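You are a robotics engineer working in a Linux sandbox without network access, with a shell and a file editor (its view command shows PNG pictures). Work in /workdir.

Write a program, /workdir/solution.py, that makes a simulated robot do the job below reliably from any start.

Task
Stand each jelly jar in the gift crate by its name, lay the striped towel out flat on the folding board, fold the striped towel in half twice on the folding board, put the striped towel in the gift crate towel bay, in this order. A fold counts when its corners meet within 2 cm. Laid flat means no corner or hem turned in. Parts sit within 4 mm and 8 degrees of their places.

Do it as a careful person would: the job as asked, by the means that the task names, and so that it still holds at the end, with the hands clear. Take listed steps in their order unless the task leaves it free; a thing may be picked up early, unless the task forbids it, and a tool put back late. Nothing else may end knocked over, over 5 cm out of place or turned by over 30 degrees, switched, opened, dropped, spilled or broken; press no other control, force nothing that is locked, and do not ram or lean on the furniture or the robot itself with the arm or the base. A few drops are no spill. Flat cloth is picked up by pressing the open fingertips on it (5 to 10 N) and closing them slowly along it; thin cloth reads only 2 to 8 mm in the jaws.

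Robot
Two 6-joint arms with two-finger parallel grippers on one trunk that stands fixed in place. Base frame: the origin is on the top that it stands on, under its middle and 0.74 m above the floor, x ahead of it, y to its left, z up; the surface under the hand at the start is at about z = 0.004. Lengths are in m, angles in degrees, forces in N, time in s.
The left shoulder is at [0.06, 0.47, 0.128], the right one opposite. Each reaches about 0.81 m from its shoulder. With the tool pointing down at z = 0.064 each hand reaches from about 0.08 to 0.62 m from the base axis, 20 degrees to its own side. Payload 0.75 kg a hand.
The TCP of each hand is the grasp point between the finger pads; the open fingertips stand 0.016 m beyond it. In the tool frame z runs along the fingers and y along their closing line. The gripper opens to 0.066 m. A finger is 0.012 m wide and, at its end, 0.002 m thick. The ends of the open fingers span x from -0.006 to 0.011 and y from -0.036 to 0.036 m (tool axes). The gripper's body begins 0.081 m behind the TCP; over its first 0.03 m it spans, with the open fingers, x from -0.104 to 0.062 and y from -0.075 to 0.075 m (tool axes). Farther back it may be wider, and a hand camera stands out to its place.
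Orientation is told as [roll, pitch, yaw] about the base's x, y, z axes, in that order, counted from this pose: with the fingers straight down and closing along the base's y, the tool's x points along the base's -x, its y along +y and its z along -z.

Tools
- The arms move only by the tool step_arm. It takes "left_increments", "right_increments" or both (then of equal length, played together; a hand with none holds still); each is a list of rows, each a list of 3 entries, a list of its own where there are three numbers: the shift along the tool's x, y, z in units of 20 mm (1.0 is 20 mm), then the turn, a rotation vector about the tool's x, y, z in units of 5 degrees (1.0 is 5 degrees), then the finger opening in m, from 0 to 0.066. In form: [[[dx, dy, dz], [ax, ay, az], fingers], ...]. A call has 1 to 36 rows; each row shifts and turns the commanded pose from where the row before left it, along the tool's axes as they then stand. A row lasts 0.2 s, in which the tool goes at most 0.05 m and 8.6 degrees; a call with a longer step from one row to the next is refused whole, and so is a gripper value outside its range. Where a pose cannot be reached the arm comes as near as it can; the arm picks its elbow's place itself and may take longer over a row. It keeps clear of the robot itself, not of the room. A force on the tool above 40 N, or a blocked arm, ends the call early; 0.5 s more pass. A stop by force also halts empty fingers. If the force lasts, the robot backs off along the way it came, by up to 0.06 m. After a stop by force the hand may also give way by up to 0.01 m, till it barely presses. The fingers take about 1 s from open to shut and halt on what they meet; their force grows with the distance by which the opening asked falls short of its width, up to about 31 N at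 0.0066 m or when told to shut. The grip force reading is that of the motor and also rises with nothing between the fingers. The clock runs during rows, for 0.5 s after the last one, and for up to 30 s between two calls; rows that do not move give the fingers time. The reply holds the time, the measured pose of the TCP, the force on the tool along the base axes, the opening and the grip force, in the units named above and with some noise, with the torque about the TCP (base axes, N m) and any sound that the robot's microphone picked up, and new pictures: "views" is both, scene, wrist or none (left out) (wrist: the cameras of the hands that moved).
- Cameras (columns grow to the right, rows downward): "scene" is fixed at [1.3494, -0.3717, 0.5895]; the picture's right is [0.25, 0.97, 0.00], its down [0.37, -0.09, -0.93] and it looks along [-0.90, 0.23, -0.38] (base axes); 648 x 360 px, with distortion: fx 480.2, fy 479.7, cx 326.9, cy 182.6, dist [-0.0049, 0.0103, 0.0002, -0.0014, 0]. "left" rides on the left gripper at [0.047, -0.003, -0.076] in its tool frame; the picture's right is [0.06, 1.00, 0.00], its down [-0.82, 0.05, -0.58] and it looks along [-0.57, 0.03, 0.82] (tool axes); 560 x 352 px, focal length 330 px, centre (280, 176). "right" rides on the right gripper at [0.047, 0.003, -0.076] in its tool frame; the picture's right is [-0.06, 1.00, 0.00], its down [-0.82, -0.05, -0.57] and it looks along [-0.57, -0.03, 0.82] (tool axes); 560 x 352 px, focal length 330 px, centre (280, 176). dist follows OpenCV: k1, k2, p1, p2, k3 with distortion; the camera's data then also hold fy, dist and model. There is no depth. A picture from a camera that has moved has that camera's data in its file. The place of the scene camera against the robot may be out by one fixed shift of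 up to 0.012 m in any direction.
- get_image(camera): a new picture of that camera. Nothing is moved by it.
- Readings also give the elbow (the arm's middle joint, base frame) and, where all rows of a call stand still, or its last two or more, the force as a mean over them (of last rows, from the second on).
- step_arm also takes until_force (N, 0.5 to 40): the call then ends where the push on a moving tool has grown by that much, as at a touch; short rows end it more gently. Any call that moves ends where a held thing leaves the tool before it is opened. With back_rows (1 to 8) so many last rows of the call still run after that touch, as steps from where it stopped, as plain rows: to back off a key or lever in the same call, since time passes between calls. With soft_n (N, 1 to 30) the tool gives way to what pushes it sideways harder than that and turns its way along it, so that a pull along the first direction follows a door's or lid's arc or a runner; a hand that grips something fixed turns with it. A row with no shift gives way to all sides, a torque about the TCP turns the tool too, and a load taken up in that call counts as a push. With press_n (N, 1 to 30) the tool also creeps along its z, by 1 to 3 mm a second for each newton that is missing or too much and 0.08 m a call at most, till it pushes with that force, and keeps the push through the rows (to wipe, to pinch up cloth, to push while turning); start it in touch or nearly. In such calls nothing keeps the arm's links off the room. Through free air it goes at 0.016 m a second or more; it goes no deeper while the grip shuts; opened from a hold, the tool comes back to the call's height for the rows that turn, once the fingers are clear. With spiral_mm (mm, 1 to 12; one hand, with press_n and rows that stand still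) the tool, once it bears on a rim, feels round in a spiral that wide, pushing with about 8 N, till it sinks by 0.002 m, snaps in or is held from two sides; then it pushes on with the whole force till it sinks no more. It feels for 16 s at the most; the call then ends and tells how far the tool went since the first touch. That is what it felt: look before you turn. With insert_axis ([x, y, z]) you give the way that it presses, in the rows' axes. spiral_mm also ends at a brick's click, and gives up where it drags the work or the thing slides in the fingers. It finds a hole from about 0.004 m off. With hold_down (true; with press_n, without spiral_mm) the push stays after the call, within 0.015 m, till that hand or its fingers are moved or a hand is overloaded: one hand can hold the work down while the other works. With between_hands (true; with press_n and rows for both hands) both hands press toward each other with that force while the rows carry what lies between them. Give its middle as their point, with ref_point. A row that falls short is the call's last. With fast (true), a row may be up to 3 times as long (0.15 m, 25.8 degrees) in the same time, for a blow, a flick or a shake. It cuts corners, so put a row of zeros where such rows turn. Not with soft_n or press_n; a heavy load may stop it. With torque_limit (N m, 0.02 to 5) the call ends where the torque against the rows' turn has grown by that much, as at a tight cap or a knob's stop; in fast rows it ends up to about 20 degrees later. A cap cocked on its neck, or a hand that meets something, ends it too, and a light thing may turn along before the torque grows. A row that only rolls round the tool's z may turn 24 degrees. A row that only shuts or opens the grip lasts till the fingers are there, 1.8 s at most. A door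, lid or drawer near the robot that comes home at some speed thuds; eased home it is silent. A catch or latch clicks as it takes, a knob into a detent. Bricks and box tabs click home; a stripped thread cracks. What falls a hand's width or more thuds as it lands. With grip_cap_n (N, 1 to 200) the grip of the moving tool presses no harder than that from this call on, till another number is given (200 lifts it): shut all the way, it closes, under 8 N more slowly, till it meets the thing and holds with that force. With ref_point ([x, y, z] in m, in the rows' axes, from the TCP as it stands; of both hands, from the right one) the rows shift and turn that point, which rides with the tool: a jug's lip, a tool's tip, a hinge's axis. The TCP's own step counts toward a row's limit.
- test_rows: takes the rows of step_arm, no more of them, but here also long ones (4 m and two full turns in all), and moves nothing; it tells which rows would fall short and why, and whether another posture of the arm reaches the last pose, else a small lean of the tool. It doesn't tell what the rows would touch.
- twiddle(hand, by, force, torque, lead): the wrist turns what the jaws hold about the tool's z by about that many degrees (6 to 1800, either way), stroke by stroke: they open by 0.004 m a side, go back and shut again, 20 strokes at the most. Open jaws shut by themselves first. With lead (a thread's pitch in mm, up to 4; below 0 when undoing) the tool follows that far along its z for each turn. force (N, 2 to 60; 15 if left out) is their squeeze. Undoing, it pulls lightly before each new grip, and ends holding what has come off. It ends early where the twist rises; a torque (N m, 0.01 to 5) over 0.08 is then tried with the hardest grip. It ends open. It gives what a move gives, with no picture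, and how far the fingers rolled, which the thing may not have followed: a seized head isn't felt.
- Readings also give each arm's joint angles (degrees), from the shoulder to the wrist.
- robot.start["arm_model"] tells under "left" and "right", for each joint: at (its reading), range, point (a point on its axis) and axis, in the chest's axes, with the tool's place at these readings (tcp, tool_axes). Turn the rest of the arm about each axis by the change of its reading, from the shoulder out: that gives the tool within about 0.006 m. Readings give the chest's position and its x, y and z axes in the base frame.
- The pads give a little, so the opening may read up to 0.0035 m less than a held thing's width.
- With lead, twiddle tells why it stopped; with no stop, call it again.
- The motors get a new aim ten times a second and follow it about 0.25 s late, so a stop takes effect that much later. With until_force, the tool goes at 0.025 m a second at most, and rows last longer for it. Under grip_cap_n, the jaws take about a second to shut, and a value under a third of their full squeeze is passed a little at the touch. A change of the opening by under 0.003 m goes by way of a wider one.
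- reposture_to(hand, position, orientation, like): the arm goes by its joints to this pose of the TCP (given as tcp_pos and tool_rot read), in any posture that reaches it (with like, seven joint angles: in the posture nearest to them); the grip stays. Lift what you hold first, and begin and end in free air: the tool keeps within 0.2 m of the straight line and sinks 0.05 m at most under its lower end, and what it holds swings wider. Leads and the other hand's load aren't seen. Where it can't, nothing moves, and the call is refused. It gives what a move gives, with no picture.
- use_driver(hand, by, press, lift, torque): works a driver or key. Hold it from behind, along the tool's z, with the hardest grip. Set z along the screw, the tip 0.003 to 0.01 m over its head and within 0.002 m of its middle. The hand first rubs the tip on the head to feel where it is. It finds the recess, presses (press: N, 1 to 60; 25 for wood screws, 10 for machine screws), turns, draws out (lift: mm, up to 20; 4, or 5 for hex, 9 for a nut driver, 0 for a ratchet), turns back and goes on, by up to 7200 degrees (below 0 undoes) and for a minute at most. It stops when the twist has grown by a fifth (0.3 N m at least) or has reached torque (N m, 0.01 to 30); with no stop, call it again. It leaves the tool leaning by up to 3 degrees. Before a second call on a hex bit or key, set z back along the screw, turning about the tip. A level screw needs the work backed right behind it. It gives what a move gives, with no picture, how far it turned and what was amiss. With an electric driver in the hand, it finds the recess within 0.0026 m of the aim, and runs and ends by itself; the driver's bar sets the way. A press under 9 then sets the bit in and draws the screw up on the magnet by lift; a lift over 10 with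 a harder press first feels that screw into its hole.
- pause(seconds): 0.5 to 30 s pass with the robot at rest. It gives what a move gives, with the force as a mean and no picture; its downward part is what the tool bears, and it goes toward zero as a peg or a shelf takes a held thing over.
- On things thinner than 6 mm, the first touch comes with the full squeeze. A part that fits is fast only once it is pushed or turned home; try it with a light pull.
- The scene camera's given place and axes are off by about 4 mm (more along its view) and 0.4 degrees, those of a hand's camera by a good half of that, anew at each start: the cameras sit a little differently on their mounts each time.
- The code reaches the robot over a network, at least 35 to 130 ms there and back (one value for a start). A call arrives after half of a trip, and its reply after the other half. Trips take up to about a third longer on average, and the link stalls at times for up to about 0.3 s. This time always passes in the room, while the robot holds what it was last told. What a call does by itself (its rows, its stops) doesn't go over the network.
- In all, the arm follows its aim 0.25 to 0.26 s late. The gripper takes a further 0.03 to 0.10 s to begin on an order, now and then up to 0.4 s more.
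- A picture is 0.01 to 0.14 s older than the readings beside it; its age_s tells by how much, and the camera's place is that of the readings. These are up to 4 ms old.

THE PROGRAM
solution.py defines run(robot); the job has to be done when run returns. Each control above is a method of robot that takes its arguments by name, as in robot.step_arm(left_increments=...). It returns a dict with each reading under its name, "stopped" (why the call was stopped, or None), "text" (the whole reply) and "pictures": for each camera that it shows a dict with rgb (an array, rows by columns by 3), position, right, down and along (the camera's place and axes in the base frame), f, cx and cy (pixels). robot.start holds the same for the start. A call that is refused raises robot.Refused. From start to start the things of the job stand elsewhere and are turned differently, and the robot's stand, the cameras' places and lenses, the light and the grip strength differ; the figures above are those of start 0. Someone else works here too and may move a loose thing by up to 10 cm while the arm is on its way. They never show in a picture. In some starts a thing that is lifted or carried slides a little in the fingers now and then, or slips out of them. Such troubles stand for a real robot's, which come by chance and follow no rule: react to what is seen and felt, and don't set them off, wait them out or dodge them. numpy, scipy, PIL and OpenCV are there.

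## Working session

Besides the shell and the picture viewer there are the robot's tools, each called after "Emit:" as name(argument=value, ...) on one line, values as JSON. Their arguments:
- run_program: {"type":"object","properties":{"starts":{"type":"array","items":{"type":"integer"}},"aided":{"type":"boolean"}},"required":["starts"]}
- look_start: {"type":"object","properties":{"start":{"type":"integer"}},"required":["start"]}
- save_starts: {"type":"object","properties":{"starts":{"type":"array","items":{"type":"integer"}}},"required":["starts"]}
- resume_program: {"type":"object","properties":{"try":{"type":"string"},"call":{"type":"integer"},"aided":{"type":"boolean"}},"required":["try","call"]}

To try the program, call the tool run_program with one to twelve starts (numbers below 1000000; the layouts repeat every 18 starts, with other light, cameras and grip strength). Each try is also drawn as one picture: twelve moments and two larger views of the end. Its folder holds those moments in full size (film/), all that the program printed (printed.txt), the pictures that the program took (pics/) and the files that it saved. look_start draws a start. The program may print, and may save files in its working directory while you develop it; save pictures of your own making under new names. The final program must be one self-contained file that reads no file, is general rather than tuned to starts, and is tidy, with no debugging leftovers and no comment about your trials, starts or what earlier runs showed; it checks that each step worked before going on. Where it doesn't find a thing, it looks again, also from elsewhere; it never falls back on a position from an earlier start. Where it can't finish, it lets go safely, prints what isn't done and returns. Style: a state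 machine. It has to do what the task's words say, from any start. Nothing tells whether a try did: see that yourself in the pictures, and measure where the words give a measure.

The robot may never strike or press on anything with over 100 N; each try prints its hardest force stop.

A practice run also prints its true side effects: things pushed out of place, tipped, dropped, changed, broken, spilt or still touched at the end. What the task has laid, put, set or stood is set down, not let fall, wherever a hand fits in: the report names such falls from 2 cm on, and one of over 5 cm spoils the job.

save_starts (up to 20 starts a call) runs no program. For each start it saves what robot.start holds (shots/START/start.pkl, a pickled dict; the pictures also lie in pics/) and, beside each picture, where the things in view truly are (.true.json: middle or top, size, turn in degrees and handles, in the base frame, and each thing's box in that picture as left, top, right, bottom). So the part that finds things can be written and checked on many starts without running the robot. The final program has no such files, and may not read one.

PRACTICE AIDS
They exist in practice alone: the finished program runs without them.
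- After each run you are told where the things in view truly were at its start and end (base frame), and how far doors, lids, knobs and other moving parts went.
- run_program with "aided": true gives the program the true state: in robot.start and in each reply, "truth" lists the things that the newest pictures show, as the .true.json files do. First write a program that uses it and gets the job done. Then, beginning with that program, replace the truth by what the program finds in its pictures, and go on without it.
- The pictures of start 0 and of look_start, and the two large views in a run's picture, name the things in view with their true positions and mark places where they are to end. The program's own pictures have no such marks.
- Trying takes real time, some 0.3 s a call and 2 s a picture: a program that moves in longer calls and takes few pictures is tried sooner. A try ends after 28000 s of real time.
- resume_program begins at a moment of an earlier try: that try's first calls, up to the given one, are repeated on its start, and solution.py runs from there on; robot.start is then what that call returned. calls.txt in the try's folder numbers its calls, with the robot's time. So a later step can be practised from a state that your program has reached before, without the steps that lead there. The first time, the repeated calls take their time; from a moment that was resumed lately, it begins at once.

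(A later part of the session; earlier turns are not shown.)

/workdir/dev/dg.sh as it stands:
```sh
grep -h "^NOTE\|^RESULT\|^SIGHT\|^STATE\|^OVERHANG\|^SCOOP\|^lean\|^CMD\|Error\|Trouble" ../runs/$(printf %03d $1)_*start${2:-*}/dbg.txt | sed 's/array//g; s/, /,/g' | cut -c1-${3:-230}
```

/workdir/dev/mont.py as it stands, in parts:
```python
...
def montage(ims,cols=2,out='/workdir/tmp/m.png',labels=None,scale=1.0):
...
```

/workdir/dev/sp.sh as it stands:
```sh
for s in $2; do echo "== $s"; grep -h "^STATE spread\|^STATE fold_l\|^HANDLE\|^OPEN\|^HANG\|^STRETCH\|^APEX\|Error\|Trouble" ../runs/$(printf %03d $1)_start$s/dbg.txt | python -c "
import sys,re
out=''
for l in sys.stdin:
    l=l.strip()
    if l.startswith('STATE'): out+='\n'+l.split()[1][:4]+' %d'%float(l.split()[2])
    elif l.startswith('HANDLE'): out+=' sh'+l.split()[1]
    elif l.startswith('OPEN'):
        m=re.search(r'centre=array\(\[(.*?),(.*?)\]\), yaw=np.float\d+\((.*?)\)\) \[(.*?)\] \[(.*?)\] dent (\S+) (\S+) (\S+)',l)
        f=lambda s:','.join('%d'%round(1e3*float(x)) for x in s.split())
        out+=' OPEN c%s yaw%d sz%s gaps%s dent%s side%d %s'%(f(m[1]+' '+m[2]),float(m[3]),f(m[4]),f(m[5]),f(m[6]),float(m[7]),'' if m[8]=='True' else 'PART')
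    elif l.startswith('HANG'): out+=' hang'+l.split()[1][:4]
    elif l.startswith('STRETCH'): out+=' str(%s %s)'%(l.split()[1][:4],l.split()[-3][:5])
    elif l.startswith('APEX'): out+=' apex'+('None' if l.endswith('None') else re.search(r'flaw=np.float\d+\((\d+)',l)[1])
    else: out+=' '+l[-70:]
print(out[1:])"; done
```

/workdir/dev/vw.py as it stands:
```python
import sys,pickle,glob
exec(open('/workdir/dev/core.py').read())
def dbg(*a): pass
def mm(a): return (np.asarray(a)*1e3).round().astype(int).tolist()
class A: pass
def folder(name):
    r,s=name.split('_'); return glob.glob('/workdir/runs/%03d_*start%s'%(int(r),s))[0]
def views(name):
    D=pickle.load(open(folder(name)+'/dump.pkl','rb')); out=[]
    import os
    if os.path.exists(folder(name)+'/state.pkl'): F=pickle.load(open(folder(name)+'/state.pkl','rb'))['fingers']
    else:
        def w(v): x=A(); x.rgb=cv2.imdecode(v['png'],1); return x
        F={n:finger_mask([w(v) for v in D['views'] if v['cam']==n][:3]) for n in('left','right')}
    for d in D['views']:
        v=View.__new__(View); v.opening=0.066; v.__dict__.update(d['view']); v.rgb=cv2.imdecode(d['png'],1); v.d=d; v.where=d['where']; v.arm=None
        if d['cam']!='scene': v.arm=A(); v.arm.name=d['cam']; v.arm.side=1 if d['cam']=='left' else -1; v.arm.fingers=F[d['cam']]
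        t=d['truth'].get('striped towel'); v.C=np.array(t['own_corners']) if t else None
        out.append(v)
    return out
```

```bash
cd /workdir/dev; for s in 36 38 39 40 41 49 53 52 48; do echo == $s; ./dg.sh 77 $s 260 | grep "^RESULT\|GRASPED\|BEHIND\|NOTE IN\|OPENED\|SCOOPED\|PEEK\|SIGHT None\|Trouble" | sed 's/np.int64//g; s/,np.True_,Frame.*//; s/ open .*| size/ size/; s/NOTE //; s/,\[[0-9]*,-[34][0-9]*,24[0-9]\]\]//'| cut -c1-190; done
```

```text
== 36
RESULT (0.12,0.347) 0-1 [-2,8,6] 3-2 [2,10,1] 0-3 [2,352,10] 1-2 [6,354,5] spread 362 size',[129,356],'gaps',[2,6,3,4],'dent',5,'notch',1,1
RESULT (0.12,0.347) 0-1 [-2,8,5] 3-2 [3,9,5] 0-3 [-1,353,9] 1-2 [4,354,9] spread 362 size',[128,356],'gaps',[3,4,128,4],'dent',5,'notch',1,2
SCOOPED t659 [[295,397,246],[249,-289,28]] [0.0654,0.0022] C [[318,44,15],[320,36,10],[309,-318,12],[312,-307,12]] 0.04
RESULT (0.12,0.165) 0-1 [-2,8,4] 3-2 [-2,1,-4] 0-3 [0,4,0] 1-2 [0,-3,-8] spread 9 size',[127,178],'gaps',[2,0,4,0],'dent',4,'notch',2,2
GRASPED t696 [[268,11,10] [0.0034,0.0658] C [[298,36,8],[311,30,9],[324,0,24],[323,11,19]] 0.036
LEFT BEHIND [(485),(1227),(1944)]
PEEK t698 [[267,-33,69] [0.0034,0.0658] C [[302,-17,77],[312,33,14],[318,-50,82],[322,-32,67]] 0.095
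OPENED t703 [[272,26,20] [0.0438,0.0658] C [[318,22,13],[317,34,12],[321,35,17],[323,31,16]] 0.023
RESULT (0.12,0.165) 0-1 [1,-12,1] 3-2 [2,-4,-1] 0-3 [-5,-9,-3] 1-2 [-4,-1,-5] spread 14 size',[126,175],'gaps',[1,1,4,5],'dent',6,'notch',2,5
GRASPED t732 [[262,15,10] [0.004,0.0658] C [[309,13,25],[301,23,26],[301,3,49],[311,23,39]] 0.049
LEFT BEHIND [(0),(0),(0)]
PEEK t734 [[254,-35,70] [0.004,0.0658] C [[303,-39,86],[300,-36,84],[303,-49,104],[305,-35,101]] 0.104
IN t748 [[311,256,26] [0.0037,0.0658] C [[293,300,31],[294,295,36],[308,308,59],[290,308,48]] 0.059
OPENED t750 [[296,259,22] [0.0437,0.0658] C [[297,310,21],[275,297,16],[275,311,23],[276,310,19]] 0.034
RESULT (0.11,0.14) 0-1 [22,13,5] 3-2 [1,-1,-4] 0-3 [21,0,2] 1-2 [0,-14,-7] spread 26 size',[131,162],'gaps',[5,7,4,10],'dent',8,'notch',4,2
RESULT (0.116,0.16) 0-1 [23,12,2] 3-2 [1,0,-2] 0-3 [23,1,1] 1-2 [1,-11,-3] spread 26 size',[131,162],'gaps',[5,7,5,10],'dent',9,'notch',2,3
== 38
RESULT (0.12,0.347) 0-1 [-2,9,-13] 3-2 [0,5,-5] 0-3 [2,356,3] 1-2 [4,352,11] spread 361 size',[127,356],'gaps',[1,4,3,2],'dent',4,'notch',2,2
RESULT (0.12,0.347) 0-1 [-1,10,-12] 3-2 [0,5,-7] 0-3 [1,356,5] 1-2 [2,351,10] spread 361 size',[127,357],'gaps',[1,3,2,2],'dent',4,'notch',2,2
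SCOOPED t410 [[295,401,245],[254,-392,26]] [0.0659,0.0024] C [[321,-54,9],[322,-64,21],[318,-412,20],[316,-409,11]] 0.038
RESULT (0.12,0.165) 0-1 [-3,6,-1] 3-2 [4,-10,7] 0-3 [-1,-8,-7] 1-2 [6,-24,1] spread 25 size',[128,183],'gaps',[2,3,6,4],'dent',7,'notch',3,2
GRASPED t448 [[270,-67,9] [0.0024,0.0659] C [[308,-51,5],[310,-59,8],[307,-55,25],[311,-77,29]] 0.03
OPENED t452 [[277,-53,22] [0.0435,0.0659] C [[307,-48,5],[310,-55,6],[308,-36,15],[315,-45,22]] 0.035
RESULT (0.12,0.165) 0-1 [-3,7,-1] 3-2 [7,-9,7] 0-3 [-8,-3,-17] 1-2 [2,-19,-9] spread 21 size',[135,180],'gaps',[6,6,7,21],'dent',16,'notch',10,7
RESULT (0.12,0.347) 0-1 [-1,-8,-1] 3-2 [-1,-7,-1] 0-3 [0,-354,-1] 1-2 [0,-353,-1] spread 361 size',[128,354],'gaps',[2,4,5,2],'dent',5,'notch',1,2
RESULT (0.12,0.347) 0-1 [-1,-8,-2] 3-2 [-1,-7,-1] 0-3 [5,-355,-2] 1-2 [5,-354,-1] spread 362 size',[127,355],'gaps',[1,3,3,1],'dent',4,'notch',1,2
SCOOPED t760 [[298,399,245],[254,-391,26]] [0.0659,0.0024] C [[318,-413,14],[315,-404,12],[319,-54,7],[318,-61,6]] 0.036
RESULT (0.12,0.165) 0-1 [1,1,4] 3-2 [-1,-7,-1] 0-3 [-1,5,10] 1-2 [-3,-3,5] spread 11 size',[128,177],'gaps',[7,1,2,0],'dent',6,'notch',1,1
GRASPED t795 [[272,-88,12] [0.0043,0.0659] C [[316,-86,30],[311,-79,18],[304,-65,6],[308,-69,5]] 0.038
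LEFT BEHIND [(0),(31),(249)]
PEEK t796 [[266,-107,47] [0.0035,0.0659] C [[309,-111,66],[304,-96,51],[294,-77,49],[296,-78,38]] 0.071
OPENED t802 [[270,-71,6] [0.0437,0.0659] C [[312,-77,24],[309,-75,14],[309,-72,13],[311,-76,7]] 0.024
RESULT (0.12,0.165) 0-1 [4,2,7] 3-2 [2,-5,-1] 0-3 [2,3,14] 1-2 [0,-4,6] spread 14 size',[129,175],'gaps',[2,2,4,2],'dent',4,'notch',2,2
GRASPED t829 [[262,-97,9] [0.0049,0.0659] C [[275,-97,53],[298,-100,24],[285,-95,33],[285,-73,8]] 0.053
LEFT BEHIND [(0),(18),(150)]
PEEK t830 [[261,-110,36] [0.0049,0.0659] C [[274,-109,80],[297,-112,51],[284,-107,60],[286,-87,41]] 0.08
OPENED t836 [[267,-83,6] [0.0435,0.0659] C [[304,-70,38],[302,-70,22],[300,-69,20],[303,-69,12]] 0.038
RESULT (0.12,0.165) 0-1 [3,0,16] 3-2 [4,0,-8] 0-3 [1,0,25] 1-2 [2,0,1] spread 25 size',[129,174],'gaps',[1,3,4,5],'dent',5,'notch',1,3
GRASPED t865 [[264,-104,7] [0.0038,0.0659] C [[292,-111,52],[290,-98,38],[279,-98,34],[290,-84,18]] 0.052
LEFT BEHIND [(0),(8),(130)]
PEEK t866 [[264,-111,32] [0.0038,0.0659] C [[294,-117,76],[288,-107,64],[279,-105,59],[289,-90,43]] 0.076
OPENED t871 [[264,-90,7] [0.044,0.0659] C [[299,-74,39],[290,-69,30],[292,-63,20],[288,-64,13]] 0.039
RESULT (0.12,0.165) 0-1 [7,-5,11] 3-2 [-5,0,-7] 0-3 [10,-10,28] 1-2 [-2,-5,10] spread 31 size',[127,173],'gaps',[1,127,2,7],'dent',9,'notch',2,5,np.False_,Frame(centre=([ 0.2692,-0.164 ]),ya
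== 39
RESULT (0.12,0.347) 0-1 [-2,4,-1] 3-2 [-2,1,-1] 0-3 [5,-355,0] 1-2 [5,-358,0] spread 359 size',[127,355],'gaps',[2,5,3,1],'dent',4,'notch',1,1
RESULT (0.12,0.347) 0-1 [-3,4,-2] 3-2 [-1,1,-1] 0-3 [0,-355,-2] 1-2 [2,-358,-1] spread 359 size',[126,355],'gaps',[2,3,3,1],'dent',4,'notch',1,1
SCOOPED t471 [[295,400,243],[253,-336,27]] [0.0657,0.0022] C [[313,-358,17],[314,-361,19],[316,-6,6],[315,-5,5]] 0.038
RESULT (0.12,0.165) 0-1 [1,-7,3] 3-2 [-1,2,-1] 0-3 [1,-8,7] 1-2 [-1,1,3] spread 11 size',[129,176],'gaps',[2,2,3,0],'dent',4,'notch',1,1
GRASPED t508 [[268,-29,12] [0.0037,0.066] C [[314,-35,32],[312,-30,32],[302,-25,30],[302,-20,24]] 0.05
LEFT BEHIND [(0),(0),(0)]
PEEK t510 [[268,-77,68] [0.0037,0.066] C [[312,-97,84],[309,-89,90],[301,-78,87],[297,-58,77]] 0.105
IN t523 [[311,208,28] [0.0037,0.066] C [[297,260,41],[286,254,33],[286,242,30],[285,240,24]] 0.081
OPENED t525 [[294,213,19] [0.0443,0.066] C [[282,259,15],[277,257,10],[284,249,8],[278,236,14]] 0.033
RESULT (0.11,0.14) 0-1 [4,1,2] 3-2 [-8,-14,5] 0-3 [3,20,-3] 1-2 [-9,5,0] spread 20 size',[133,162],'gaps',[4,10,11,10],'dent',8,'notch',2,3
RESULT (0.116,0.16) 0-1 [3,1,1] 3-2 [-8,-20,3] 0-3 [-1,25,-2] 1-2 [-12,4,0] spread 25 size',[132,164],'gaps',[3,8,9,9],'dent',7,'notch',3,2
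== 40
RESULT (0.12,0.347) 0-1 [2,4,2] 3-2 [-11,12,24] 0-3 [10,347,-22] 1-2 [-3,355,0] spread 359 size',[130,354],'gaps',[5,4,3,1],'dent',20,'notch',1,1
RESULT (0.12,0.347) 0-1 [0,-4,-7] 3-2 [-4,-3,0] 0-3 [3,-354,4] 1-2 [-1,-353,11] spread 357 size',[126,355],'gaps',[2,3,1,4],'dent',5,'notch',5,2
RESULT (0.12,0.347) 0-1 [0,-4,-8] 3-2 [-4,-3,0] 0-3 [5,-355,2] 1-2 [1,-354,10] spread 358 size',[125,355],'gaps',[1,2,1,4],'dent',4,'notch',4,1
SCOOPED t740 [[292,399,247],[254,-340,28]] [0.0656,0.0022] C [[317,-362,21],[316,-359,23],[316,-9,5],[312,-12,5]] 0.039
RESULT (0.12,0.165) 0-1 [5,-4,3] 3-2 [-4,-4,-1] 0-3 [4,8,5] 1-2 [-5,8,1] spread 12 size',[130,180],'gaps',[1,2,4,2],'dent',4,'notch',3,2
GRASPED t778 [[272,-32,9] [0.0044,0.066] C [[287,-25,44],[303,-31,22],[300,-15,19],[297,-12,6]] 0.044
LEFT BEHIND [(259),(996),(1682)]
PEEK t780 [[267,-78,69] [0.0042,0.066] C [[284,-73,104],[299,-76,81],[287,-61,83],[298,-6,5]] 0.104
OPENED t785 [[272,-18,23] [0.0438,0.066] C [[312,-1,27],[305,-1,18],[291,-3,6],[310,-4,7]] 0.03
RESULT (0.12,0.165) 0-1 [7,0,9] 3-2 [19,-1,1] 0-3 [2,3,20] 1-2 [14,2,12] spread 30 size',[131,178],'gaps',[2,2,3,4],'dent',5,'notch',3,3
GRASPED t815 [[271,-33,9] [0.0042,0.066] C [[306,-28,40],[300,-22,35],[293,-23,23],[291,-8,12]] 0.053
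LEFT BEHIND [(0),(0),(0)]
PEEK t817 [[271,-81,70] [0.0042,0.066] C [[307,-74,100],[302,-72,96],[294,-72,85],[286,-54,63]] 0.1
IN t832 [[315,205,25] [0.0042,0.066] C [[293,243,52],[291,237,47],[299,226,38],[311,241,16]] 0.054
OPENED t834 [[296,207,20] [0.044,0.066] C [[280,256,14],[281,247,9],[295,235,7],[308,242,7]] 0.044
RESULT (0.11,0.14) 0-1 [0,8,4] 3-2 [13,7,0] 0-3 [-28,12,4] 1-2 [-15,11,0] spread 31 size',[135,164],'gaps',[15,15,5,6],'dent',12,'notch',3,3
RESULT (0.116,0.16) 0-1 [1,7,0] 3-2 [12,2,0] 0-3 [-29,9,0] 1-2 [-18,4,0] spread 30 size',[132,169],'gaps',[8,11,2,5],'dent',9,'notch',4,3
== 41
RESULT (0.12,0.347) 0-1 [-1,-9,-1] 3-2 [-16,-23,-9] 0-3 [15,-340,0] 1-2 [0,-354,-8] spread 363 size',[126,357],'gaps',[1,3,4,2],'dent',4,'notch',1,2
RESULT (0.12,0.347) 0-1 [-1,-9,-2] 3-2 [-16,-22,-10] 0-3 [27,-339,-2] 1-2 [12,-352,-10] spread 361 size',[124,355],'gaps',[2,2,3,1],'dent',3,'notch',1,2
SCOOPED t608 [[296,403,242],[254,-392,26]] [0.066,0.0017] C [[307,-415,2],[304,-406,6],[306,-54,15],[290,-76,5]] 0.034
RESULT (0.12,0.347) 0-1 [-2,-9,-2] 3-2 [-16,-22,-10] 0-3 [19,-339,-3] 1-2 [5,-352,-11] spread 361 size',[124,354],'gaps',[1,6,4,1],'dent',5,'notch',1,2
SCOOPED t631 [[296,403,242],[250,-391,26]] [0.066,0.003] C [[289,-415,1],[297,-406,4],[307,-55,15],[291,-77,5]] 0.036
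RESULT (0.12,0.165) 0-1 [2,0,2] 3-2 [-15,-23,-9] 0-3 [13,22,12] 1-2 [-4,-1,1] spread 29 size',[129,179],'gaps',[3,1,2,4],'dent',3,'notch',2,2
GRASPED t669 [[267,-89,10] [0.0036,0.066] C [[280,-78,41],[292,-85,35],[292,-81,35],[294,-85,5]] 0.041
LEFT BEHIND [(12),(403),(951)]
PEEK t670 [[267,-108,51] [0.0036,0.066] C [[282,-106,90],[292,-116,78],[298,-111,75],[297,-89,5]] 0.09
OPENED t676 [[266,-76,10] [0.0436,0.066] C [[287,-56,43],[307,-52,27],[305,-47,25],[302,-65,5]] 0.043
RESULT (0.12,0.165) 0-1 [-16,-4,17] 3-2 [-5,-21,-16] 0-3 [-11,12,36] 1-2 [0,-5,3] spread 40 size',[131,175],'gaps',[1,3,7,8],'dent',7,'notch',3,5
GRASPED t705 [[270,-80,19] [0.0033,0.066] C [[300,-93,39],[297,-87,43],[301,-79,40],[302,-77,5]] 0.043
OPENED t709 [[272,-61,9] [0.0436,0.066] C [[307,-74,27],[311,-46,19],[311,-41,17],[303,-63,5]] 0.031
RESULT (0.12,0.165) 0-1 [-4,-19,11] 3-2 [-8,-22,-12] 0-3 [4,-2,25] 1-2 [0,-5,2] spread 28 size',[130,176],'gaps',[3,5,6,5],'dent',7,'notch',2,8
GRASPED t739 [[270,-74,18] [0.0033,0.066] C [[305,-76,26],[299,-77,41],[298,-73,39],[296,-67,5]] 0.041
OPENED t743 [[275,-54,10] [0.0446,0.066] C [[306,-69,25],[307,-40,21],[307,-36,21],[298,-53,5]] 0.031
RESULT (0.12,0.165) 0-1 [-1,-21,6] 3-2 [-9,-17,-16] 0-3 [8,-8,22] 1-2 [0,-4,0] spread 26 size',[132,177],'gaps',[5,6,11,5],'dent',8,'notch',3,5
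== 49
RESULT (0.12,0.347) 0-1 [5,-13,-12] 3-2 [3,-8,-6] 0-3 [-4,-354,0] 1-2 [-6,-349,6] spread 362 size',[126,356],'gaps',[1,3,2,2],'dent',4,'notch',1,1
RESULT (0.12,0.347) 0-1 [5,-11,-14] 3-2 [2,-7,-6] 0-3 [0,-352,-3] 1-2 [-3,-348,5] spread 359 size',[124,354],'gaps',[2,1,2,2],'dent',3,'notch',1,1
SCOOPED t570 [[298,399,245],[248,-330,28]] [0.0659,0.0023] C [[302,-365,15],[299,-349,25],[306,-6,11],[308,-13,5]] 0.04
RESULT (0.12,0.165) 0-1 [16,10,14] 3-2 [2,-6,-5] 0-3 [-8,3,17] 1-2 [-22,-13,-2] spread 26 size',[132,177],'gaps',[8,4,1,3],'dent',6,'notch',2,3
GRASPED t607 [[267,-35,12] [0.0047,0.0659] C [[287,-36,30],[269,-34,12],[289,-35,26],[277,-11,11]] 0.041
LEFT BEHIND [(0),(0),(0)]
PEEK t609 [[264,-81,69] [0.0047,0.0659] C [[283,-90,89],[266,-79,71],[284,-81,85],[273,-52,67]] 0.089
IN t623 [[304,209,27] [0.0047,0.0659] C [[299,237,45],[296,215,28],[296,230,42],[278,230,11]] 0.05
OPENED t625 [[288,213,19] [0.0437,0.0659] C [[264,239,26],[276,228,10],[274,240,16],[276,240,7]] 0.031
RESULT (0.11,0.14) 0-1 [-12,11,16] 3-2 [2,0,-9] 0-3 [-12,-1,19] 1-2 [2,-12,-6] spread 23 size',[137,174],'gaps',[15,29,2,4],'dent',14,'notch',4,3
RESULT (0.116,0.16) 0-1 [-6,7,5] 3-2 [1,-5,-5] 0-3 [-16,0,5] 1-2 [-9,-12,-5] spread 17 size',[137,174],'gaps',[11,132,2,4],'dent',13,'notch',4,3
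== 53
RESULT (0.12,0.347) 0-1 [-16,10,-8] 3-2 [0,10,0] 0-3 [-28,352,0] 1-2 [-12,352,8] spread 363 size',[128,360],'gaps',[1,2,6,2],'dent',7,'notch',4,4
RESULT (0.12,0.347) 0-1 [-14,11,-9] 3-2 [0,10,1] 0-3 [-25,353,0] 1-2 [-11,352,10] spread 364 size',[128,360],'gaps',[2,1,6,2],'dent',6,'notch',4,4
SCOOPED t352 [[296,401,246],[259,-389,27]] [0.0657,0.0023] C [[298,-49,5],[312,-60,14],[321,-411,15],[318,-403,6]] 0.037
RESULT (0.12,0.165) 0-1 [-14,9,-1] 3-2 [4,-15,5] 0-3 [-13,9,-7] 1-2 [5,-15,-1] spread 17 size',[133,183],'gaps',[3,5,12,4],'dent',10,'notch',3,2
== 52
RESULT (0.12,0.347) 0-1 [6,1,9] 3-2 [1,6,4] 0-3 [-12,-354,5] 1-2 [-17,-349,0] spread 355 size',[128,354],'gaps',[2,2,3,8],'dent',22,'notch',17,1
== 48
RESULT (0.12,0.347) 0-1 [2,7,5] 3-2 [2,6,0] 0-3 [2,353,12] 1-2 [2,352,7] spread 359 size',[131,354],'gaps',[2,3,5,2],'dent',5,'notch',1,1
RESULT (0.12,0.347) 0-1 [2,6,5] 3-2 [1,6,2] 0-3 [-1,352,14] 1-2 [-2,352,11] spread 358 size',[129,354],'gaps',[2,2,3,0],'dent',4,'notch',1,1
SCOOPED t774 [[296,399,243],[258,-257,31]] [0.0658,0.0] C [[307,90,17],[305,84,12],[307,-268,1],[308,-262,3]] 0.017
RESULT (0.12,0.347) 0-1 [2,6,5] 3-2 [1,6,2] 0-3 [-1,352,14] 1-2 [-2,352,11] spread 358 size',[129,354],'gaps',[1,3,3,0],'dent',4,'notch',1,1
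SCOOPED t797 [[296,399,243],[259,-261,29]] [0.0658,0.0] C [[307,90,17],[305,84,12],[307,-268,1],[308,-262,3]] 0.017
RESULT (0.12,0.347) 0-1 [2,6,5] 3-2 [1,6,2] 0-3 [-1,352,14] 1-2 [-2,352,11] spread 358 size',[129,354],'gaps',[1,2,3,0],'dent',4,'notch',1,1
SCOOPED t821 [[296,399,243],[255,-261,29]] [0.0658,0.0] C [[307,90,17],[305,84,12],[307,-268,1],[308,-262,3]] 0.017
RESULT (0.12,0.347) 0-1 [2,6,5] 3-2 [1,6,2] 0-3 [-1,352,14] 1-2 [-2,352,11] spread 358 size',[129,354],'gaps',[2,3,3,1],'dent',4,'notch',1,2
SCOOPED t845 [[296,399,243],[254,-239,30]] [0.0658,0.0018] C [[307,89,17],[305,83,12],[306,-268,1],[293,-260,5]] 0.038
RESULT (0.12,0.347) 0-1 [2,6,5] 3-2 [-3,5,3] 0-3 [4,352,13] 1-2 [-1,351,11] spread 357 size',[129,353],'gaps',[2,4,4,1],'dent',5,'notch',1,1
SCOOPED t869 [[296,399,243],[257,-258,29]] [0.0658,0.0] C [[307,89,17],[305,83,12],[306,-268,1],[303,-263,4]] 0.017
RESULT (0.12,0.347) 0-1 [2,6,5] 3-2 [-3,5,3] 0-3 [4,352,13] 1-2 [-1,351,11] spread 357 size',[128,353],'gaps',[1,4,3,2],'dent',4,'notch',1,1
SCOOPED t893 [[296,399,243],[258,-260,30]] [0.0658,0.0] C [[307,89,17],[305,83,12],[306,-268,1],[303,-263,4]] 0.017
RESULT (0.12,0.347) 0-1 [2,6,5] 3-2 [-3,5,3] 0-3 [4,352,13] 1-2 [-1,351,11] spread 357 size',[128,353],'gaps',[2,4,4,2],'dent',4,'notch',1,1
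```

```bash
cd /workdir/dev; ./sp.sh 77 "42 44 46 53 48 52 36" | cut -c1-110; grep -H "stopped\|blocked" ../runs/077*/dbg.txt | grep -v "as much as was asked" | cut -c9-200
```

```text
== 42
spre 203 sh0.2 hang0.26 str(stop 0.308) apexNone
spre 274 sh0.6 hang0.35 str(None 0.355) apex44
spre 384 sh0.9 OPEN c222,-176 yaw-3 sz238,355 gaps24,8,22,15 dent17 side-1 
spre 407 sh0.94 OPEN c263,-189 yaw-3 sz245,356 gaps25,8,5,2 dent18 side-1 
spre 449 sh0.81 OPEN c360,-181 yaw0 sz216,349 gaps28,6,12,1 dent32 side1 
spre 474 sh0.96 OPEN c258,-188 yaw-5 sz247,354 gaps23,7,9,4 dent16 side-1 
spre 514 sh0.82 OPEN c358,-185 yaw1 sz216,351 gaps25,9,11,2 dent30 side1 
spre 540 sh0.96 OPEN c261,-186 yaw-5 sz248,353 gaps16,5,5,5 dent13 side-1  hang0.37 str(None 0.355) apex70
spre 654 sh0.36 hang0.36 str(None 0.355) apex56
spre 767
== 44
spre 152 sh0.21 hang0.26 str(None 0.355) apex88
spre 258 sh0.81 OPEN c391,-111 yaw6 sz244,303 gaps2,5,3,7 dent8 side0  hang0.35 str(None 0.355) apex8
spre 368 sh0.8 OPEN c404,-127 yaw3 sz244,314 gaps6,34,4,6 dent30 side1  hang0.35 str(None 0.355) apex12
spre 474 sh0.34 hang0.31 str(stop 0.314) apexNone
spre 571 sh0.59 hang0.35 str(None 0.355) apex12
spre 698 sh0.91 OPEN c406,-137 yaw3 sz246,346 gaps7,23,27,8 dent18 side1 
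spre 726 sh0.97 OPEN c286,-125 yaw0 sz248,353 gaps6,11,37,2 dent15 side1 
spre 747
== 46
spre 147 sh0.24 hang0.26 str(None 0.355) apexNone
spre 228 sh0.29 hang0.34 str(None 0.355) apex9
spre 335 sh0.53 hang0.37 str(None 0.355) apex75
spre 442 sh0.62 hang0.38 str(stop 0.314) apex13
spre 556 sh0.47 hang0.36 str(None 0.355) apex98
spre 674 sh0.34 hang0.39 str(None 0.355) apex28
spre 799
== 53
spre 133 sh0.26 hang0.32 str(None 0.355) apex12
spre 238 sh0.85 OPEN c222,-178 yaw0 sz239,348 gaps27,7,26,23 dent25 side-1 
spre 262 sh1.0 OPEN c289,-186 yaw1 sz252,355 gaps6,3,1,7 dent5 side0 
fold 271
spre 369 sh0.27 hang0.26
spre 415 sh0.23 hang0.30 str(None 0.355) apex14
spre 525 sh0.32 hang0.39 str(None 0.355) apexNone
spre 620 sh0.54 hang0.39 str(None 0.355) apex74 apex69
spre 724 sh0.43 hang0.31 str(stop 0.275)
spre 814
== 48
spre 151 sh0.23 hang0.27 str(stop 0.229)
spre 228 sh0.32 hang0.33 str(None 0.355) apex9
spre 339 sh0.42 hang0.35 str(None 0.355) apex12
spre 464 sh0.71
spre 504 sh0.81 OPEN c402,-40 yaw1 sz210,351 gaps5,4,0,13 dent9 side-1 
spre 551 sh0.7 hang0.33 str(None 0.355) apex58
spre 660 sh0.84 OPEN c412,-82 yaw4 sz227,350 gaps4,24,13,10 dent17 side1 
spre 685 sh0.99 OPEN c309,-33 yaw0 sz249,355 gaps5,5,2,4 dent4 side0 
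fold 693
spre 901
== 52
spre 217 sh0.21 hang0.26 str(None 0.355) apex5
spre 319 sh0.78 OPEN c400,-148 yaw0 sz237,327 gaps7,13,8,51 dent34 side1  hang0.33 str(None 0.355) apex11
spre 438 sh0.85 OPEN c404,-143 yaw1 sz245,336 gaps4,15,9,27 dent22 side-1 
spre 466 sh0.86 OPEN c234,-138 yaw-1 sz245,314 gaps3,11,4,15 dent10 side-1  hangNone
spre 497 sh0.85 OPEN c226,-140 yaw-3 sz245,313 gaps4,7,5,10 dent9 side0  hang0.29 str(None 0.355) apex72
spre 614 sh0.89 OPEN c395,-139 yaw0 sz252,344 gaps9,22,4,8 dent34 side1 
spre 641 sh0.98 OPEN c290,-129 yaw0 sz250,351 gaps1,3,2,2 dent5 side0 
fold 649
spre 703 sh0.5 hang0.31
spre 748
== 36
spre 198 sh0.2 hang0.37 str(None 0.355) apexNone
spre 276 sh0.52 hang0.36 str(None 0.355) apex8
spre 384 sh0.67
spre 424 sh0.3 hang0.31 str(None 0.355) apex6
spre 539 sh0.91 OPEN c400,-114 yaw1 sz253,346 gaps7,17,21,16 dent23 side1 
spre 567 sh0.98 OPEN c285,-76 yaw0 sz249,354 gaps3,12,3,6 dent10 side0 
fold 575
077_start36/dbg.txt:#190 t250 pinch<take<hand_over {'press_n': 7} L10 [0.2879, -0.0205, 0.0234] [-2.8, -2.5, -120.1] F[3.6, -7.9, 0.6] w0.019 stopped in row 5 (left hand): the held thing left 
077_start36/dbg.txt:#285 t419 carry<lay<lay_flat  L11 [0.3907, 0.0899, 0.2102] [-1.8, -2.0, -87.5] F[-11.1, 13.9, -6.7] w0.0038 R11 [0.382, -0.2552, 0.2122] [0.5, -0.8, 86.8] F[-9.5, -5.8, -5.
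077_start40/dbg.txt:#256 t396 pinch<fold_lengthwise<fold_lengthwise {'press_n': 13} L10 [0.2994, 0.0327, 0.0218] [-2.5, -1.1, -91.1] F[-1.6, 3.4, 0.1] w0.0257 R10 [0.2974, -0.2741, 0.0219] [-1
077_start40/dbg.txt:#303 t483 pinch<take<hand_over {'press_n': 7} L10 [0.2269, 0.0338, 0.02] [-2.6, 0.6, -105.6] F[0.0, -0.4, -0.2] w0.0156 stopped in row 6 (left hand): the held thing left th
077_start42/dbg.txt:#83 t111 carry<pick<move_one  L5 [-0.0016, 0.1052, 0.1296] [-4.4, 0.1, 108.5] F[2.0, 4.3, -0.9] w0.0 stopped in row 5 (left hand): the held thing left the tool; the command
077_start42/dbg.txt:#188 t258 open_diagonal<handle<spread {'until_force': 12} R3 [0.2808, -0.353, 0.2919] [-0.9, 0.3, -93.7] F[-1.0, -1.3, -2.1] w0.0019 stopped in row 3 (right hand): the forc
077_start42/dbg.txt:STRETCH stopped in row 3 (right hand): the force on the tool passed its limit at 40 N (the readings are from after the stop); the commanded pose is now the measured one 0.3
077_start42/dbg.txt:#376 t605 pinch<take<hand_over {'press_n': 7} L10 [0.2339, -0.0366, 0.0216] [5.1, 0.2, -103.1] F[0.3, -0.4, 0.2] w0.0056 stopped in row 7 (left hand): the held thing left t
077_start42/dbg.txt:#421 t683 pinch<take<hang {'press_n': 7} R10 [0.1087, -0.0856, 0.022] [-1.5, -1.8, 99.4] F[0.8, -0.9, -0.4] w0.0197 stopped in row 5 (right hand): the held thing left the t
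077_start44/dbg.txt:#176 t251 settle<lay<lay_flat  L1 [0.1647, -0.0195, 0.2573] [-1.5, -4.4, -129.9] F[-4.3, 11.2, -9.1] w0.0023 R1 [0.1696, -0.2719, 0.2653] [-0.3, -4.8, 91.0] F[-1.2, 5.6, -2
077_start44/dbg.txt:#292 t469 carry<lay<lay_flat  L10 [0.232, -0.006, 0.1931] [-1.5, -3.6, -126.3] F[2.2, -5.3, 3.5] w0.0023 R10 [0.2316, -0.2908, 0.2002] [-0.4, -0.1, 88.6] F[-1.2, 1.6, 4.1] 
077_start48/dbg.txt:#470 t768 scoop<fold_across<fold_across {'press_n': 2, 'insert_axis': [-7.048940349002054e-09, -0.8480480576462011, 0.5299193054894775]} R5 [0.2586, -0.266, 0.0526] [62.3, 
077_start48/dbg.txt:#488 t792 scoop<fold_across<fold_across {'press_n': 2, 'insert_axis': [3.002594846616534e-08, -0.8480481019292148, 0.5299192754407873]} R5 [0.2594, -0.2683, 0.0523] [62.2, 
077_start48/dbg.txt:#506 t815 scoop<fold_across<fold_across {'press_n': 2, 'insert_axis': [-1.9563177592676955e-08, -0.8480480845849014, 0.5299192748760894]} R5 [0.2557, -0.2688, 0.0525] [62.4
077_start48/dbg.txt:#542 t863 scoop<fold_across<fold_across {'press_n': 2, 'insert_axis': [-2.5523558104103627e-08, -0.8480481269286907, 0.5299192347231614]} R5 [0.2566, -0.2672, 0.0526] [62.2
077_start48/dbg.txt:#560 t887 scoop<fold_across<fold_across {'press_n': 2, 'insert_axis': [-2.3924906910702783e-08, -0.8480480863615792, 0.5299192857943527]} R5 [0.2576, -0.2678, 0.0526] [62.3
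```

```bash
cd /workdir/dev; for s in 36 38 39 40 49; do echo == $s; grep -h "^NOTE pressed\|^RESULT (0.12, 0.165)\|^SIGHT\|BEHIND" ../runs/077_start$s/dbg.txt | sed 's/np.int64//g; s/RESULT (0.12, 0.165) \(.*\) spread.*c0 \(\[[^]]*\]\).*/\1 c0 \2/' | cut -c1-120; done; tail -14 ../runs/077_start53/dbg.txt | cut -c1-170; python - <<E
from vw import *
from mont import montage
ims=[];lab=[]
for n in ('77_36','77_39','77_40','77_49'):
    V=views(n); I=[i for i,v in enumerate(V) if v.where.startswith('lift<stow')][:2]+[i for i,v in enumerate(V) if 'in_bay' in v.where][-1:]
    for i in I: ims.append(V[i].rgb[...,::-1]); lab.append('%s %d'%(n,i))
montage(ims,3,labels=lab,scale=0.75)
E
```

```text
== 36
SIGHT -3
0-1 [-2, 8, 4] 3-2 [-2, 1, -4] 0-3 [0, 4, 0] 1-2 [0, -3, -8] c0 [0.317, 0.045, 0.013]
SIGHT -2
NOTE pressed tilt 7.73 z 5.9 Fz 8.1 Tx 0.11 xy [0.2725 0.0268] w 39.7
NOTE LEFT BEHIND [(485), (1227), (1944)]
0-1 [1, -12, 1] 3-2 [2, -4, -1] 0-3 [-5, -9, -3] 1-2 [-4, -1, -5] c0 [0.318, 0.022, 0.013]
SIGHT -1
NOTE pressed tilt 7.54 z 5.6 Fz 8.8 Tx 0.02 xy [0.2701 0.0294] w 39.7
NOTE LEFT BEHIND [(0), (0), (0)]
== 38
SIGHT -5
0-1 [-3, 6, -1] 3-2 [4, -10, 7] 0-3 [-1, -8, -7] 1-2 [6, -24, 1] c0 [0.321, -0.054, 0.005]
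SIGHT -4
NOTE pressed tilt 8.66 z 6.8 Fz 8.7 Tx 0.06 xy [ 0.2778 -0.0538] w 40.2
0-1 [-3, 7, -1] 3-2 [7, -9, 7] 0-3 [-8, -3, -17] 1-2 [2, -19, -9] c0 [0.307, -0.048, 0.005]
SIGHT -6
0-1 [1, 1, 4] 3-2 [-1, -7, -1] 0-3 [-1, 5, 10] 1-2 [-3, -3, 5] c0 [0.317, -0.056, 0.015]
SIGHT -2
NOTE pressed tilt 8.05 z 6.6 Fz 9.3 Tx 0.11 xy [ 0.2701 -0.0722] w 40.8
NOTE LEFT BEHIND [(0), (31), (249)]
0-1 [4, 2, 7] 3-2 [2, -5, -1] 0-3 [2, 3, 14] 1-2 [0, -4, 6] c0 [0.314, -0.071, 0.021]
SIGHT -1
NOTE pressed tilt 8.95 z 6.9 Fz 8.5 Tx 0.11 xy [ 0.267  -0.0856] w 40.5
NOTE LEFT BEHIND [(0), (18), (150)]
0-1 [3, 0, 16] 3-2 [4, 0, -8] 0-3 [1, 0, 25] 1-2 [2, 0, 1] c0 [0.305, -0.069, 0.037]
SIGHT 2
NOTE pressed tilt 8.62 z 6.9 Fz 9.9 Tx 0.12 xy [ 0.2643 -0.0916] w 40.8
NOTE LEFT BEHIND [(0), (8), (130)]
0-1 [7, -5, 11] 3-2 [-5, 0, -7] 0-3 [10, -10, 28] 1-2 [-2, -5, 10] c0 [0.298, -0.073, 0.04]
== 39
SIGHT 0
0-1 [1, -7, 3] 3-2 [-1, 2, -1] 0-3 [1, -8, 7] 1-2 [-1, 1, 3] c0 [0.315, -0.009, 0.012]
SIGHT -3
NOTE pressed tilt 8.74 z 6.4 Fz 8.7 Tx 0.11 xy [ 0.2733 -0.0159] w 40.6
NOTE LEFT BEHIND [(0), (0), (0)]
== 40
SIGHT -3
0-1 [5, -4, 3] 3-2 [-4, -4, -1] 0-3 [4, 8, 5] 1-2 [-5, 8, 1] c0 [0.315, -0.003, 0.01]
SIGHT -3
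NOTE pressed tilt 7.95 z 7.4 Fz 10.6 Tx 0.09 xy [ 0.2741 -0.0179] w 39.6
NOTE LEFT BEHIND [(259), (996), (1682)]
0-1 [7, 0, 9] 3-2 [19, -1, 1] 0-3 [2, 3, 20] 1-2 [14, 2, 12] c0 [0.312, -0.001, 0.027]
SIGHT 0
NOTE pressed tilt 7.73 z 7.2 Fz 6.6 Tx -0.01 xy [ 0.2722 -0.0157] w 39.6
NOTE LEFT BEHIND [(0), (0), (0)]
== 49
SIGHT -2
0-1 [16, 10, 14] 3-2 [2, -6, -5] 0-3 [-8, 3, 17] 1-2 [-22, -13, -2] c0 [0.298, -0.007, 0.022]
SIGHT -1
NOTE pressed tilt 7.22 z 10.3 Fz 8.8 Tx 0.01 xy [ 0.2672 -0.017 ] w 40.2
NOTE LEFT BEHIND [(0), (0), (0)]
#488 t805 carry<lay<open_diagonal  L11 [0.4652, -0.0356, 0.2328] [20.4, -29.9, -92.8] F[4.3, -6.2, 4.1] w0.0031 R11 [0.4844, -0.3083, 0.2673] [1.2, -1.3, -91.1] F[-13.0, 
#489 t806 settle<lay<open_diagonal  L1 [0.4737, -0.0245, 0.2472] [21.0, -30.6, -92.2] F[2.9, -5.9, -3.3] w0.0031 R1 [0.4837, -0.3054, 0.2674] [1.1, -0.7, -90.6] F[-3.1, 0
#490 t808 carry<lay<open_diagonal  L11 [0.1959, -0.0326, 0.0363] [-2.4, -0.8, -85.4] F[1.0, -2.5, 3.9] w0.0031 R11 [0.1992, -0.3046, 0.0325] [1.9, 0.9, -89.0] F[4.7, 5.6,
#491 t809 settle<lay<open_diagonal  L1 [0.1932, -0.0297, 0.0303] [-3.0, 0.1, -84.8] F[1.6, -3.3, 4.4] w0.0031 R1 [0.1939, -0.3023, 0.0306] [1.5, 1.4, -89.4] F[4.0, 5.4, -
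#492 t810 put_down<handle<spread  L1 [0.1995, -0.0274, 0.0304] [-3.4, 0.2, -85.0] F[-3.4, 4.0, 0.0] w0.0031 
#493 t811 put_down<handle<spread  R1 [0.2058, -0.3016, 0.0371] [1.3, 0.8, -89.2] F[-5.7, 1.2, -0.4] w0.0032 
#494 t813 release<put_down<handle  L3 [0.2042, -0.025, 0.0296] [-3.2, 0.4, -85.0] F[-0.6, -1.3, 1.9] w0.0495 R3 [0.2055, -0.301, 0.0371] [1.4, 0.7, -88.8] F[0.8, 1.2, 0.3
#495 t814 lift_off<release<put_down  L3 [0.2027, -0.0224, 0.0745] [-3.8, 2.3, -85.6] F[-0.1, -0.5, -4.8] w0.0495 R3 [0.206, -0.3089, 0.0915] [0.7, -0.7, -89.4] F[-1.2, 1.
STATE spread 814.5
#496 t816 free_hands<run<run  R2 [0.2068, -0.3095, 0.1309] [0.9, -0.9, -90.0] F[0.8, -1.2, -5.5] w0.0497 
#497 t820 travel<park<free_hands  R17 [0.2988, -0.404, 0.2625] [-1.2, -0.2, 29.5] F[-5.9, -0.6, -6.2] w0.0641 
#498 t820 free_hands<run<run  L2 [0.2035, -0.0244, 0.1152] [-3.9, 2.2, -86.0] F[-0.6, -1.7, -4.7] w0.0495 
#499 t824 travel<park<free_hands  L13 [0.293, 0.395, 0.2598] [-3.9, 1.0, -26.3] F[0.3, -1.4, -5.5] w0.0661 
real time 2364
```

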